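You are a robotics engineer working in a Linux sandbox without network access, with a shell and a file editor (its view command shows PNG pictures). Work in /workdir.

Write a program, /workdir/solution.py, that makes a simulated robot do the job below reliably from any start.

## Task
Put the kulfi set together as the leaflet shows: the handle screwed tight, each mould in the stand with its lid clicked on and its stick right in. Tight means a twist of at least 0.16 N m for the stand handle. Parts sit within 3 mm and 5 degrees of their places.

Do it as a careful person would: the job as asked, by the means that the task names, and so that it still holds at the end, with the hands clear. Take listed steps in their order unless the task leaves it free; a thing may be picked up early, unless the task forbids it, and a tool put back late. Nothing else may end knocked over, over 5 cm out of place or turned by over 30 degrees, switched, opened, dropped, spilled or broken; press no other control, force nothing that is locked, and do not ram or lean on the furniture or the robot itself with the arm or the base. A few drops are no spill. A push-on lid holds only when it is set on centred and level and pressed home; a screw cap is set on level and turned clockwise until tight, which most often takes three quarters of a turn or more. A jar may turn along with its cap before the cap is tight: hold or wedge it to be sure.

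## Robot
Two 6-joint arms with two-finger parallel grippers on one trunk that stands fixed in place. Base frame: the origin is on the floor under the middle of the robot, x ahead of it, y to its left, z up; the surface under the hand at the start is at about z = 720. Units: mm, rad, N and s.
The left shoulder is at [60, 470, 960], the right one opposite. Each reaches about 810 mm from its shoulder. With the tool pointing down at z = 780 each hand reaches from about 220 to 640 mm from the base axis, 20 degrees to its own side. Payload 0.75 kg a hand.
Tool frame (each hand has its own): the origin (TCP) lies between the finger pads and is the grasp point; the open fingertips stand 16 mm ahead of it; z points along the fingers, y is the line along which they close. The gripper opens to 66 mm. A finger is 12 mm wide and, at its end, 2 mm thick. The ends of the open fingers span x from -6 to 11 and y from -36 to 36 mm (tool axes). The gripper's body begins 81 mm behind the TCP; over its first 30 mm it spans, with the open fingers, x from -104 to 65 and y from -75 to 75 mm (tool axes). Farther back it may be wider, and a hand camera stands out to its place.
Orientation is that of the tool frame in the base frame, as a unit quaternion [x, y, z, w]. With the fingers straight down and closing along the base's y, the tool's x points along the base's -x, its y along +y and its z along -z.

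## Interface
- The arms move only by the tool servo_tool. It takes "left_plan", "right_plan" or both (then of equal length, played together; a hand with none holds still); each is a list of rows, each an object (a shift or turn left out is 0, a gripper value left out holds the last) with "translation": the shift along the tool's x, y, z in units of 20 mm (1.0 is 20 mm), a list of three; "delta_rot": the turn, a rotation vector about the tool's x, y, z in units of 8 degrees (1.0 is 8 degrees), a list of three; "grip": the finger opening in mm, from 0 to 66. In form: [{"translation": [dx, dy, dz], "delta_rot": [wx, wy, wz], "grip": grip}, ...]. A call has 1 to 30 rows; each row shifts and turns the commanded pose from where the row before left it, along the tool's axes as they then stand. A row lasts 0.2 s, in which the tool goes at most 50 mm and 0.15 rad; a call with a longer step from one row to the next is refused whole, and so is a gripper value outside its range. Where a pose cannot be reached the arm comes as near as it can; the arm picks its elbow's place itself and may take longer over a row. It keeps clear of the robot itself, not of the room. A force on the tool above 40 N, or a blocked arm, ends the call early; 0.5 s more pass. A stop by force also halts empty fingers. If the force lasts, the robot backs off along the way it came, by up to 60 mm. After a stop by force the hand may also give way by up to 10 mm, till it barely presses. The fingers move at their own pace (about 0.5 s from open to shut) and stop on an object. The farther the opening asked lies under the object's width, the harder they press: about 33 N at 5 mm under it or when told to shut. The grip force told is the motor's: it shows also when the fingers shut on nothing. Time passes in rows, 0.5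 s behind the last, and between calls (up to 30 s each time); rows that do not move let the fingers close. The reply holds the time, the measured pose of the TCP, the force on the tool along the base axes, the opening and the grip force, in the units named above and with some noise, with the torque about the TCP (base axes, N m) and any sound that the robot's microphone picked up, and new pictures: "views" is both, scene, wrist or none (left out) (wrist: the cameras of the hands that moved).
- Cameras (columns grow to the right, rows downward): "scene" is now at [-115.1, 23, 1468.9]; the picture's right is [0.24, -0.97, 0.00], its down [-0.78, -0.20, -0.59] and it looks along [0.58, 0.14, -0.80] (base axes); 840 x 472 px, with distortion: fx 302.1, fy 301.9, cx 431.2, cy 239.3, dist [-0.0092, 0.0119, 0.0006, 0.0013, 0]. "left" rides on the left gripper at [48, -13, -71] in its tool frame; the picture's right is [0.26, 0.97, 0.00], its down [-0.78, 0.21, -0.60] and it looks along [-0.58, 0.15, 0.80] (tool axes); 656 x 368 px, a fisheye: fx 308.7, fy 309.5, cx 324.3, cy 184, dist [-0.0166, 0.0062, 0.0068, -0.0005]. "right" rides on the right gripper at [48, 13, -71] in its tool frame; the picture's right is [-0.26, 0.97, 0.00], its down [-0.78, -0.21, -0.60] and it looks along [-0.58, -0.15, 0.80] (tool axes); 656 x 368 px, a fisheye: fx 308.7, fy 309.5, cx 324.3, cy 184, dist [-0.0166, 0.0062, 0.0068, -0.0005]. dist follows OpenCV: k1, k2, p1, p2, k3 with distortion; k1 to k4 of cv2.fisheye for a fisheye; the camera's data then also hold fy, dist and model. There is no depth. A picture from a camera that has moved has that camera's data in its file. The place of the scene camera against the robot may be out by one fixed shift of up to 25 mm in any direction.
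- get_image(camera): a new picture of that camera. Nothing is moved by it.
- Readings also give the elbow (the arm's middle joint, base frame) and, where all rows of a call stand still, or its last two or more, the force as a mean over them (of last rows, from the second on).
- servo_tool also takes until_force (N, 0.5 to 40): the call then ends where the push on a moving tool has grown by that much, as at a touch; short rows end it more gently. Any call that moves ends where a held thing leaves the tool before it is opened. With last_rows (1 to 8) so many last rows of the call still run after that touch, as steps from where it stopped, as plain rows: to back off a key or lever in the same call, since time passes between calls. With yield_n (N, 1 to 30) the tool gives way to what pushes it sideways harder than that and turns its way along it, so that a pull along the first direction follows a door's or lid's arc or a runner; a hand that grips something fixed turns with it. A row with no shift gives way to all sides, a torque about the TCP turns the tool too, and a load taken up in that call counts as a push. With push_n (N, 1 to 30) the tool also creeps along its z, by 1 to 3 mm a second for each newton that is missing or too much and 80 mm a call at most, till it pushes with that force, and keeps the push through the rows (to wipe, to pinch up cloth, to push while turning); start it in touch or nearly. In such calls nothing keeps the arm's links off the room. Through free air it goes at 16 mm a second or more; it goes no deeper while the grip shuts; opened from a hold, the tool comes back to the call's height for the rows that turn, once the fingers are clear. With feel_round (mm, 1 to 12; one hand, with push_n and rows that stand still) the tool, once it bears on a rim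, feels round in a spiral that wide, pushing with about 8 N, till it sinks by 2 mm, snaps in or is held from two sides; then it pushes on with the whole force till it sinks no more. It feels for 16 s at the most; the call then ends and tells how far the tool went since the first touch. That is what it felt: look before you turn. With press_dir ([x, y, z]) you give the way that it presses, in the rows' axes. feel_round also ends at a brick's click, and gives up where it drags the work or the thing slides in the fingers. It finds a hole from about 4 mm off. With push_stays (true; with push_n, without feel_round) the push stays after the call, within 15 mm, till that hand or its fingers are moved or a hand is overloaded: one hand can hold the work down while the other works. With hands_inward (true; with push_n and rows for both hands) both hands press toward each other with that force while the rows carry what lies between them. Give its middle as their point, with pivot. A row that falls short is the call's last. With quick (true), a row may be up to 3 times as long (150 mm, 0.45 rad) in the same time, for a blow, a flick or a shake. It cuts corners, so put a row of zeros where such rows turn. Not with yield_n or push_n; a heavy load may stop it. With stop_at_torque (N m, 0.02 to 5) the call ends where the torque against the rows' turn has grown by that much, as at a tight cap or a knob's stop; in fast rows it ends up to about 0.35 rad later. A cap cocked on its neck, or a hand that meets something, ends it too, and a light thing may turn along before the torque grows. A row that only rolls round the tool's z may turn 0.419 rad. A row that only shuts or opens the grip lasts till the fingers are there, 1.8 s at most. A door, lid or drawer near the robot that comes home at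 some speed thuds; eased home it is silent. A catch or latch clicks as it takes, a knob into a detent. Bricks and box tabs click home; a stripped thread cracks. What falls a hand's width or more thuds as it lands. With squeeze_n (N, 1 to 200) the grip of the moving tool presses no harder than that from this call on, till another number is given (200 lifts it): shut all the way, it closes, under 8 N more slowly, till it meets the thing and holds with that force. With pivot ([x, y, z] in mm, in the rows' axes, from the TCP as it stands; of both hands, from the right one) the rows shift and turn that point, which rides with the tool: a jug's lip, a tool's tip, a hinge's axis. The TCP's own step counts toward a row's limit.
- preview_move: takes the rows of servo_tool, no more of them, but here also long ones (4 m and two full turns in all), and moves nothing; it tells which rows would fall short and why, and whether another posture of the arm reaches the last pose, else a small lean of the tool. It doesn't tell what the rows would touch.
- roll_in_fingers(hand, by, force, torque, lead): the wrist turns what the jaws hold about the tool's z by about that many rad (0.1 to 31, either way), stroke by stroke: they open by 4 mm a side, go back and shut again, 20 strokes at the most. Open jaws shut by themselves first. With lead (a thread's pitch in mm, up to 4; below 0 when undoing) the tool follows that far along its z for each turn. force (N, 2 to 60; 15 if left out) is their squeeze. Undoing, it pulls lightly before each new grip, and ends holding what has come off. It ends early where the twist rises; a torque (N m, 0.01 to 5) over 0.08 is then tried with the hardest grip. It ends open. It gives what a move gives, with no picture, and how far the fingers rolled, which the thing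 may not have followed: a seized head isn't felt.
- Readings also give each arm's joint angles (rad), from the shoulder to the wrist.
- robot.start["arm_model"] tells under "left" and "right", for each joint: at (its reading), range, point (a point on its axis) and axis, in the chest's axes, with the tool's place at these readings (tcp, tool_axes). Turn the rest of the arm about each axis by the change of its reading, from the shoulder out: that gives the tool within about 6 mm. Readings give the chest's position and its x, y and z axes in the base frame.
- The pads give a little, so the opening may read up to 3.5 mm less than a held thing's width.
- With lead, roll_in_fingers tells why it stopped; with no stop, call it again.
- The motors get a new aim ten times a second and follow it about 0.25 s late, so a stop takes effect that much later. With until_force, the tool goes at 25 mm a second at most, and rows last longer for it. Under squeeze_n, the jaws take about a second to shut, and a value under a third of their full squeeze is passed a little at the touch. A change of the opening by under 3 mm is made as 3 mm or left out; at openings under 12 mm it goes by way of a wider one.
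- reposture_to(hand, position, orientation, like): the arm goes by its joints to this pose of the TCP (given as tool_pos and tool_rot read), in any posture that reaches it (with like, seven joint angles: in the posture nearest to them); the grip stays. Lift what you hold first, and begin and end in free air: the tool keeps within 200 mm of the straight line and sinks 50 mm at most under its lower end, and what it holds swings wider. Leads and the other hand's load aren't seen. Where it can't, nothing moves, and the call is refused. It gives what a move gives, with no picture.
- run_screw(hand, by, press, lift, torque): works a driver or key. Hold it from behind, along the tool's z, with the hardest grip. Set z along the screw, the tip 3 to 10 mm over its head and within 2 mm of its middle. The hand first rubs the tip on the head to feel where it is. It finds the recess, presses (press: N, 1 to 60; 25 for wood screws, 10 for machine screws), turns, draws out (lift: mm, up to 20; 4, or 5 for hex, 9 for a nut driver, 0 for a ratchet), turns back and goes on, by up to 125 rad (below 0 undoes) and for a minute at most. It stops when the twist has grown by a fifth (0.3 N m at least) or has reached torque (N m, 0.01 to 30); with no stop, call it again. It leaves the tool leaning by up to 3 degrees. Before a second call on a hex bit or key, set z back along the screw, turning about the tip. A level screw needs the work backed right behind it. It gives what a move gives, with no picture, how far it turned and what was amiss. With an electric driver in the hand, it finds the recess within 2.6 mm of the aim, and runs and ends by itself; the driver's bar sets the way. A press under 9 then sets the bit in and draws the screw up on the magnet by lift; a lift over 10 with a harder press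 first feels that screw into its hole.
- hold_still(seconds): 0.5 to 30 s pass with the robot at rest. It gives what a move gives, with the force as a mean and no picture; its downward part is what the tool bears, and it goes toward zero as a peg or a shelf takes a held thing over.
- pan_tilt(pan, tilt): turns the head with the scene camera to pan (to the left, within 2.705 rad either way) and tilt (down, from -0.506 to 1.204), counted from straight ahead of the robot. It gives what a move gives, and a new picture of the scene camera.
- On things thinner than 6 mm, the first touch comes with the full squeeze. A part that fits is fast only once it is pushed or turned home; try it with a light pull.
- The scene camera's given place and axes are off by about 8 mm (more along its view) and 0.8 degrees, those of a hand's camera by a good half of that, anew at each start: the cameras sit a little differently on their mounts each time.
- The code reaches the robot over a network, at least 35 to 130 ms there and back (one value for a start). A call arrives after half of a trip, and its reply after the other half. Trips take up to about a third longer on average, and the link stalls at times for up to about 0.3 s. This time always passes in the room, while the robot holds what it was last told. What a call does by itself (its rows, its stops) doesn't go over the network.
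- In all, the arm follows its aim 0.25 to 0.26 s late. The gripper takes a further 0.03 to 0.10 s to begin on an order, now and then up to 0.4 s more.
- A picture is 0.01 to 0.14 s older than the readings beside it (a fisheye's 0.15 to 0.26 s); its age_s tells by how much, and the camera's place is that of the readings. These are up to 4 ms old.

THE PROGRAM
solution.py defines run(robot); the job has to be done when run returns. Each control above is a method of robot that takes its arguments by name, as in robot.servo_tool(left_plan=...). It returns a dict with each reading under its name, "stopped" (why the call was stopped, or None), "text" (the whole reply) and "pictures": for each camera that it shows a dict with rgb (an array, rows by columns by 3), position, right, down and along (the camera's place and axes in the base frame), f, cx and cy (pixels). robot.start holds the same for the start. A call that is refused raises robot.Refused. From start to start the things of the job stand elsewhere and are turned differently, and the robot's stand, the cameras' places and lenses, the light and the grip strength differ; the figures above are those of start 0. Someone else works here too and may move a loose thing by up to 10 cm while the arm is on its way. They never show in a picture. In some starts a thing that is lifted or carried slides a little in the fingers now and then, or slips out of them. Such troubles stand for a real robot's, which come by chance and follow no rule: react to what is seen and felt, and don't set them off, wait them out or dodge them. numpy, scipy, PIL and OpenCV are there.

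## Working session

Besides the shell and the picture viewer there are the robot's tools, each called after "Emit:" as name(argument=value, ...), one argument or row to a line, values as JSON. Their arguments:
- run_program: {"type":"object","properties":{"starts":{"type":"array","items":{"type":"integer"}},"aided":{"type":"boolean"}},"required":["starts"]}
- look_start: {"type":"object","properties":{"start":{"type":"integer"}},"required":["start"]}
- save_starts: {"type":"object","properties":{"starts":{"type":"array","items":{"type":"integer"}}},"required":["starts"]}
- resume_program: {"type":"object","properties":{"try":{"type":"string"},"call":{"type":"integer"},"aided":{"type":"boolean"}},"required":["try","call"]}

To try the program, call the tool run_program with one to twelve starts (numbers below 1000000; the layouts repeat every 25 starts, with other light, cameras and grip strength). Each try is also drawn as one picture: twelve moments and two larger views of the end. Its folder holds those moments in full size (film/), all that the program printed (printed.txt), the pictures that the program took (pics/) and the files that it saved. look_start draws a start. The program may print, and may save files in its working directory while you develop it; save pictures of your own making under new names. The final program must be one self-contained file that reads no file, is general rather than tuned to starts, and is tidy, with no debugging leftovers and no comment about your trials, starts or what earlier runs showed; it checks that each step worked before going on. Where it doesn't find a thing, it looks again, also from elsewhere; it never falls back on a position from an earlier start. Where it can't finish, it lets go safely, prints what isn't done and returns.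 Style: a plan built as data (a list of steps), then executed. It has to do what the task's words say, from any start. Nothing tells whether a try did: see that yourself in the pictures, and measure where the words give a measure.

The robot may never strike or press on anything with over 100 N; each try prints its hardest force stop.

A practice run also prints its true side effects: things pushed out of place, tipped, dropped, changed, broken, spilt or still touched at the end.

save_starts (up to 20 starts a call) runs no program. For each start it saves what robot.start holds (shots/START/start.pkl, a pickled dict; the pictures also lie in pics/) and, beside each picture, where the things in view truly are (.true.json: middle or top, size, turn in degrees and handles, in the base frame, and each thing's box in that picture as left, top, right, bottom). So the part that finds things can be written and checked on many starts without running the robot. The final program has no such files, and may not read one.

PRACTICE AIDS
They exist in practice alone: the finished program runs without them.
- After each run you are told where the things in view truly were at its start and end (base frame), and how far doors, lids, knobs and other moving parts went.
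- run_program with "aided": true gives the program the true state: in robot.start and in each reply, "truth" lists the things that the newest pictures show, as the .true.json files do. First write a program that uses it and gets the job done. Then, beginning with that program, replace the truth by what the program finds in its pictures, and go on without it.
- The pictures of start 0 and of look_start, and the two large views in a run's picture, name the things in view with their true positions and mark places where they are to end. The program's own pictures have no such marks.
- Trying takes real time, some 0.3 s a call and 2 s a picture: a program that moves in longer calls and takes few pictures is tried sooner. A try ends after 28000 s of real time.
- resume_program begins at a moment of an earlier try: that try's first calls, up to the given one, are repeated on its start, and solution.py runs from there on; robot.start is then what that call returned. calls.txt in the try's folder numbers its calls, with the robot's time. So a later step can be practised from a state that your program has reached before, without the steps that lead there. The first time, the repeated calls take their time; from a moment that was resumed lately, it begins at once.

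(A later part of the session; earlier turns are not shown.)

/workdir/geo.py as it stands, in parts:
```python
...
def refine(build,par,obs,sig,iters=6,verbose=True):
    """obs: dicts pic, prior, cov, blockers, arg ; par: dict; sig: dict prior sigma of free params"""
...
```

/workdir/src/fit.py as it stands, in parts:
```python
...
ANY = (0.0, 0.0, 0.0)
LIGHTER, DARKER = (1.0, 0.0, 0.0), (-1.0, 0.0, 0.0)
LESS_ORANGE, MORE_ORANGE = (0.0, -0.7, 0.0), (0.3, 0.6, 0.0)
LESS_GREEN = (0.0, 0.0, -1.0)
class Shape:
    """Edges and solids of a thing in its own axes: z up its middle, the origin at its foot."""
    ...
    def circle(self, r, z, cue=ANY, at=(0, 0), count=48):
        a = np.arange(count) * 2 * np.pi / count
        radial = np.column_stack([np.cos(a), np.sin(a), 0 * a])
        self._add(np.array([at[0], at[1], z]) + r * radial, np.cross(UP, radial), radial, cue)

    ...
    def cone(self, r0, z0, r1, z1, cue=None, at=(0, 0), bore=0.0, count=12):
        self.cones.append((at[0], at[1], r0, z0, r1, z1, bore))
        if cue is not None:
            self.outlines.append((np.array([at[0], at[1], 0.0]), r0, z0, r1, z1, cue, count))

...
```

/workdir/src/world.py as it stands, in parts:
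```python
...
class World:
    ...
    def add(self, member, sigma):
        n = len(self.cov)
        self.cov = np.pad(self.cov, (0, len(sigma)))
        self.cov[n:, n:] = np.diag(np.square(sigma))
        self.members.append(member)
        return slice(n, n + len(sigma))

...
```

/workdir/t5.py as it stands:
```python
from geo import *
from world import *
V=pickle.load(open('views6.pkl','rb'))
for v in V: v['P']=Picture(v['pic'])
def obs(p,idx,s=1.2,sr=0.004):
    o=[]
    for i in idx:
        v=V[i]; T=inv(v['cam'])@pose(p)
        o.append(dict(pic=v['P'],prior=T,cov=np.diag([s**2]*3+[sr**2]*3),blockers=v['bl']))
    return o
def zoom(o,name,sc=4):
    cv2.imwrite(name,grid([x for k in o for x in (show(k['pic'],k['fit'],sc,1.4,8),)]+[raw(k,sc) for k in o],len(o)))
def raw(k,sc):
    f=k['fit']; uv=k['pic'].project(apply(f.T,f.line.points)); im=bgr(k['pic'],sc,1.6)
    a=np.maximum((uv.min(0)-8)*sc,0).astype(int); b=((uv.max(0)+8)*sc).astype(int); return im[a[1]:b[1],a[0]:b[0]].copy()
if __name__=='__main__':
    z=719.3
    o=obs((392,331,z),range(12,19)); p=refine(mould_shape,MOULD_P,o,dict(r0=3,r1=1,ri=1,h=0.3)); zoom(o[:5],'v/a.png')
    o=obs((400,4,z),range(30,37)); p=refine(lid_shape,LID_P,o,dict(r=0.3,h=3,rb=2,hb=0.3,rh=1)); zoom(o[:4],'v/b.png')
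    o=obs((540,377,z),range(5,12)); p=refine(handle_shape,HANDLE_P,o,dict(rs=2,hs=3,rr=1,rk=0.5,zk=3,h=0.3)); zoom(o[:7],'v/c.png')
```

View /workdir/v/a.png

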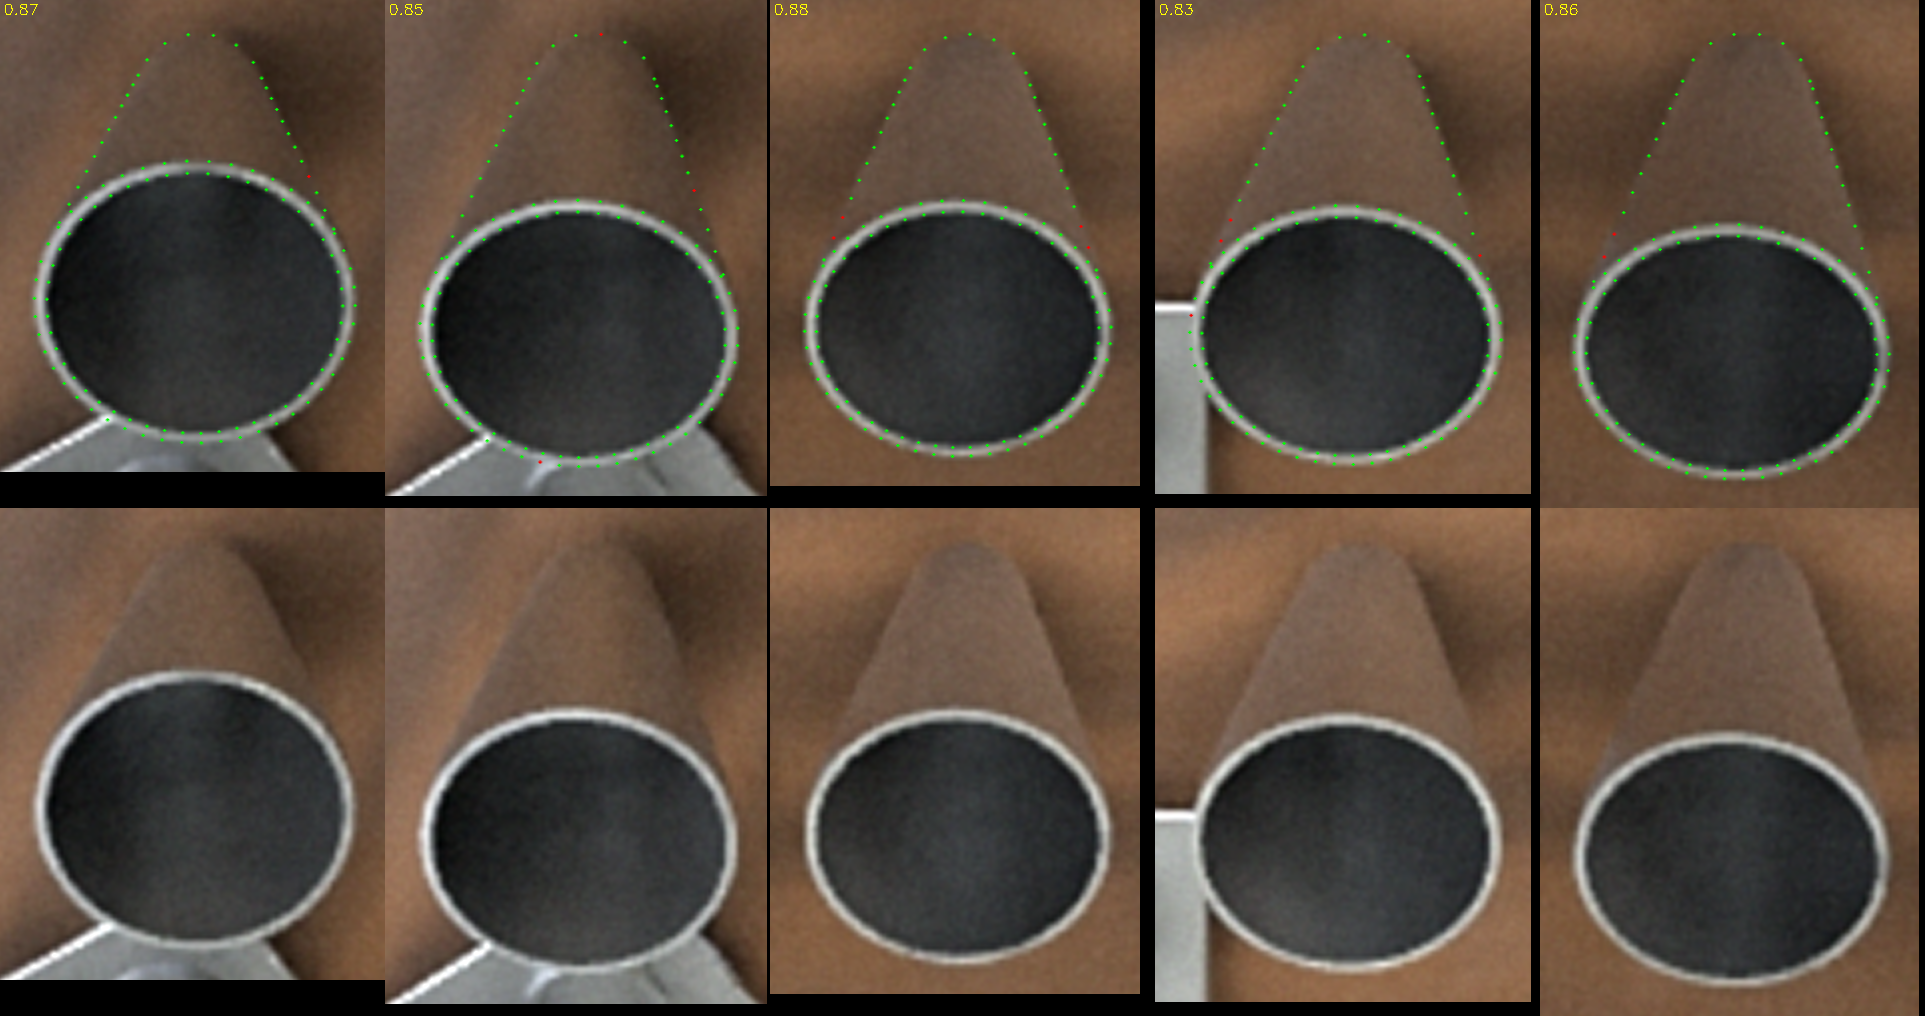

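View /workdir/v/b.png

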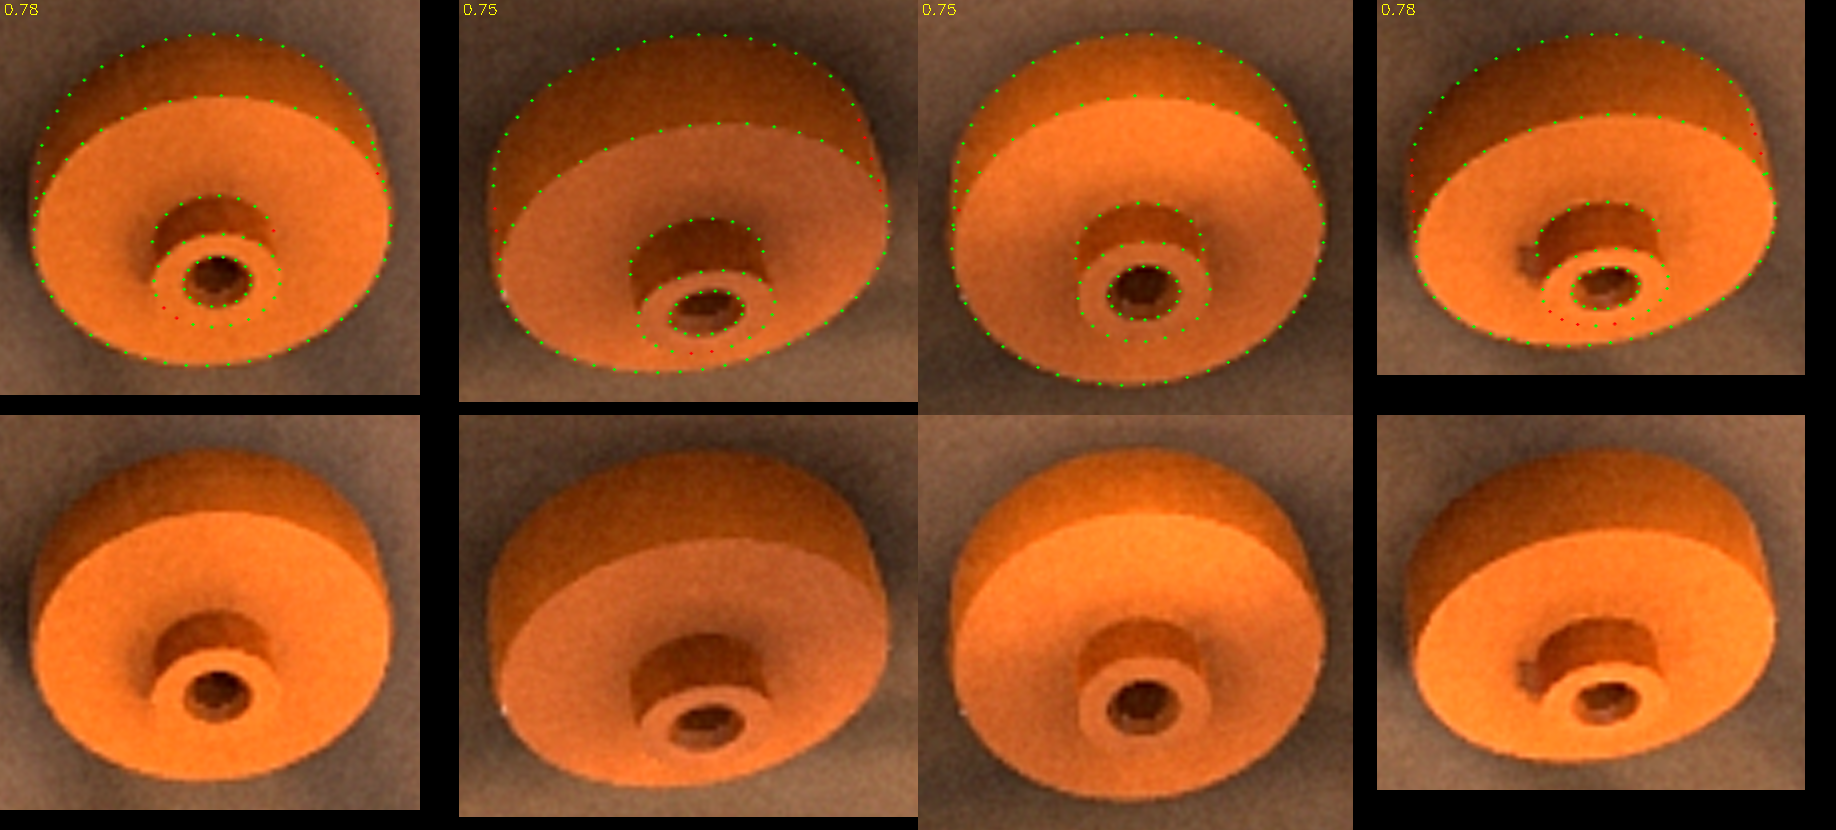

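View /workdir/v/c.png

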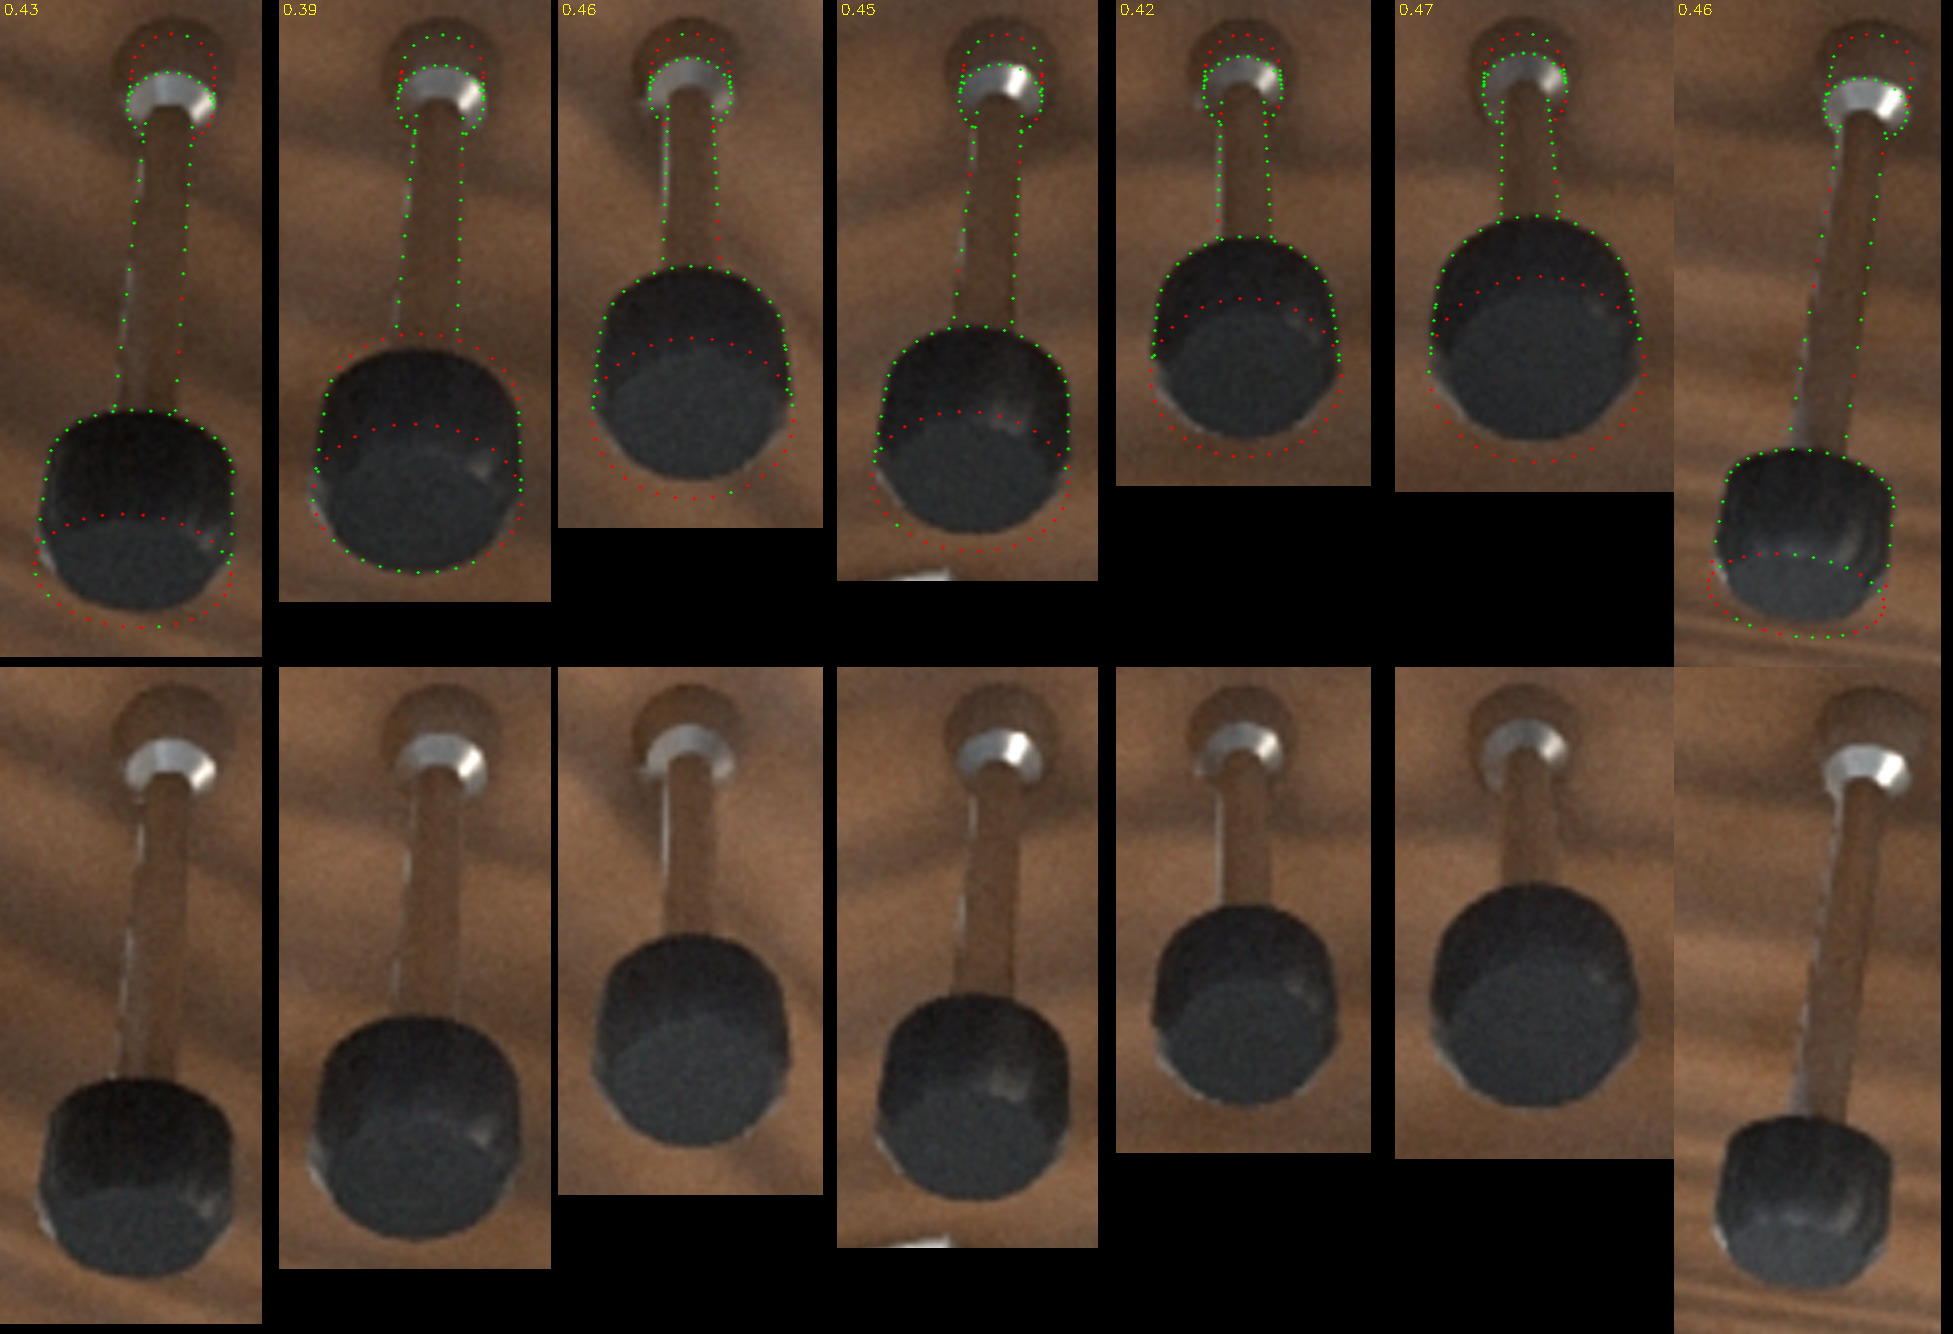

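```bash
cd /workdir && python3 - <<'E'
import json,collections
S=collections.defaultdict(set)
for s in range(20):
    d=json.load(open(f'shots/{s}/pics/000_scene.true.json'))
    for t in (d if isinstance(d,list) else d.get('things',d)): S[t['name']].add(tuple(t['size']))
for k,v in S.items(): print(k,v)
E
cat > src/parts.py <<'E'
from shapes import *  #dev
MOULD_P=dict(r0=12.5,r1=21.6,ri=19.95,h=89.6,rs=21)
def mould_shape(p=MOULD_P,arg=None):
    s=Shape(); s.cone(p['r0'],0,p['rs'],p['h'],ANY,count=12)
    s.circle(p['r1'],p['h'],DARKER); s.circle(p['ri'],p['h'],LIGHTER); s.circle(p['r0'],0,count=16)
    return s
LID_P=dict(r0=24.7,r=24.5,h=14.6,rb=8.4,hb=22.4,rh=4.5)
def lid_shape(p=LID_P,arg=None):
    s=Shape(); s.cone(p['r0'],0,p['r'],p['h'],LESS_ORANGE,count=3); s.circle(p['r0'],0,LESS_ORANGE); s.circle(p['r'],p['h'])
    s.cone(p['rb'],p['h'],p['rb'],p['hb']); s.circle(p['rb'],p['hb'],count=20); s.circle(p['rb'],p['h'],count=20); s.circle(p['rh'],p['hb'],MORE_ORANGE,count=16)
    return s
STICK_P=dict(r=3,rg=6.5,z0=68,z=72,z1=112,rt=4.5,h=114)
def stick_shape(p=STICK_P,arg=None):
    s=Shape(); s.cone(p['r'],0,p['r'],p['z0'],LESS_GREEN,count=16); s.cone(p['rg'],p['z'],p['rg'],p['z1'],LESS_GREEN)
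    s.cone(p['rg'],p['z1'],p['rt'],p['h'])
    s.circle(p['rt'],p['h'],LESS_GREEN,count=16); s.circle(p['rg'],p['z1'],LESS_GREEN,count=16);s.circle(p['rg'],p['z'],LESS_GREEN,count=16); s.circle(p['r'],0,LESS_GREEN,count=12)
    return s
HANDLE_P=dict(r0=12,rs=9,hs=15,rr=4.5,hc=20,rk=13.8,zk=111,rb=11,zb=108,zt=126,rt=11,h=129)
def handle_shape(p=HANDLE_P,arg=None):
    s=Shape(); s.cone(p['r0'],0,p['rs'],p['hs'],ANY,count=4); s.circle(p['r0'],0,count=24); s.circle(p['rs'],p['hs'],DARKER,count=24)
    s.cone(p['rs'],p['hs'],p['rr'],p['hc']); s.circle(p['rr'],p['hc'],LIGHTER,count=12)
    s.cone(p['rr'],p['hc'],p['rr'],p['zb'],ANY,count=14); s.cone(p['rk'],p['zk'],p['rk'],p['zt'],LIGHTER,count=6)
    s.cone(p['rk'],p['zt'],p['rt'],p['h']); s.cone(p['rb'],p['zb'],p['rk'],p['zk'])
    s.circle(p['rt'],p['h'],count=32); s.circle(p['rk'],p['zt'],count=32); s.circle(p['rk'],p['zk'],LIGHTER,count=32); s.circle(p['rb'],p['zb'],LIGHTER,count=32)
    return s
E
cat > t6.py <<'E'
from t5 import *
z=719.3
o=obs((392,331,z),range(12,19)); p=refine(mould_shape,MOULD_P,o,dict(r0=3,r1=1,ri=1,h=0.1,rs=1))
o=obs((400,4,z),range(30,37)); p=refine(lid_shape,LID_P,o,dict(r0=0.1,r=0.6,h=3,rb=2,hb=0.1,rh=1))
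o=obs((540,377,z),list(range(5,12))+[14,15,16,17]); p=refine(handle_shape,HANDLE_P,o,dict(r0=2,rs=2,hs=3,hc=3,rr=1,rk=0.3,zk=3,zt=2,rt=2,h=0.2),iters=8); zoom(o[:3]+o[-5:],'v/c.png')
o=[]
for p in ((525,-92),(552,-51)):
    k=obs((p[0],p[1],z+8),range(23,30),1.5,0.03)
    for x in k:
        B=Shape(); B.cone(30,-8,30,32,bore=3.6); x['blockers']=x['blockers']+[(B,x['prior'],0)]
    o+=k
p=refine(stick_shape,STICK_P,o,dict(r=1,rg=0.3,z=4,z1=2,rt=2,h=0.2),iters=8); zoom(o[:8],'v/b.png',3)
E
python3 t6.py
```

```text
kulfi stand {(146.0, 146.0, 68.0)}
kulfi mould {(42.0, 42.0, 90.0)}
kulfi stick {(13.0, 13.0, 114.0)}
mould lid {(49.0, 49.0, 22.0)}
stand handle {(28.0, 28.0, 129.0)}
stick block {(200.0, 60.0, 40.0)}
leaflet {(420.0, 193.0, 265.0)}
0 0.839 {'r0': 12.53, 'r1': 21.58, 'ri': 19.93, 'h': 89.48, 'rs': 21.4}
5 0.875 {'r0': 12.25, 'r1': 21.55, 'ri': 19.9, 'h': 89.51, 'rs': 22.14}
sd {'r0': 0.09, 'r1': 0.06, 'ri': 0.06, 'h': 0.1, 'rs': 0.08}
0 0.784 {'r0': 25.24, 'r': 24.59, 'h': 14.2, 'rb': 8.44, 'hb': 22.21, 'rh': 4.51}
5 0.823 {'r0': 25.28, 'r': 24.56, 'h': 14.14, 'rb': 8.44, 'hb': 22.17, 'rh': 4.53}
sd {'r0': 0.06, 'r': 0.05, 'h': 0.07, 'rb': 0.03, 'hb': 0.07, 'rh': 0.03}
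0 0.496 {'r0': 12.71, 'rs': 8.7, 'hs': 14.09, 'hc': 19.77, 'rr': 4.57, 'rk': 13.57, 'zk': 110.23, 'zt': 124.76, 'rt': 11.02, 'h': 127.93}
7 0.598 {'r0': 13.3, 'rs': 8.73, 'hs': 14.0, 'hc': 20.17, 'rr': 4.86, 'rk': 13.68, 'zk': 110.25, 'zt': 123.22, 'rt': 11.01, 'h': 127.7}
sd {'r0': 0.05, 'rs': 0.04, 'hs': 0.15, 'hc': 0.18, 'rr': 0.03, 'rk': 0.03, 'zk': 0.09, 'zt': 0.1, 'rt': 0.03, 'h': 0.09}
0 0.578 {'r': 2.81, 'rg': 6.34, 'z': 73.14, 'z1': 111.77, 'rt': 4.79, 'h': 114.03}
7 0.698 {'r': 2.76, 'rg': 6.37, 'z': 75.48, 'z1': 110.01, 'rt': 5.0, 'h': 114.0}
sd {'r': 0.03, 'rg': 0.03, 'z': 0.24, 'z1': 0.21, 'rt': 0.04, 'h': 0.19}
```

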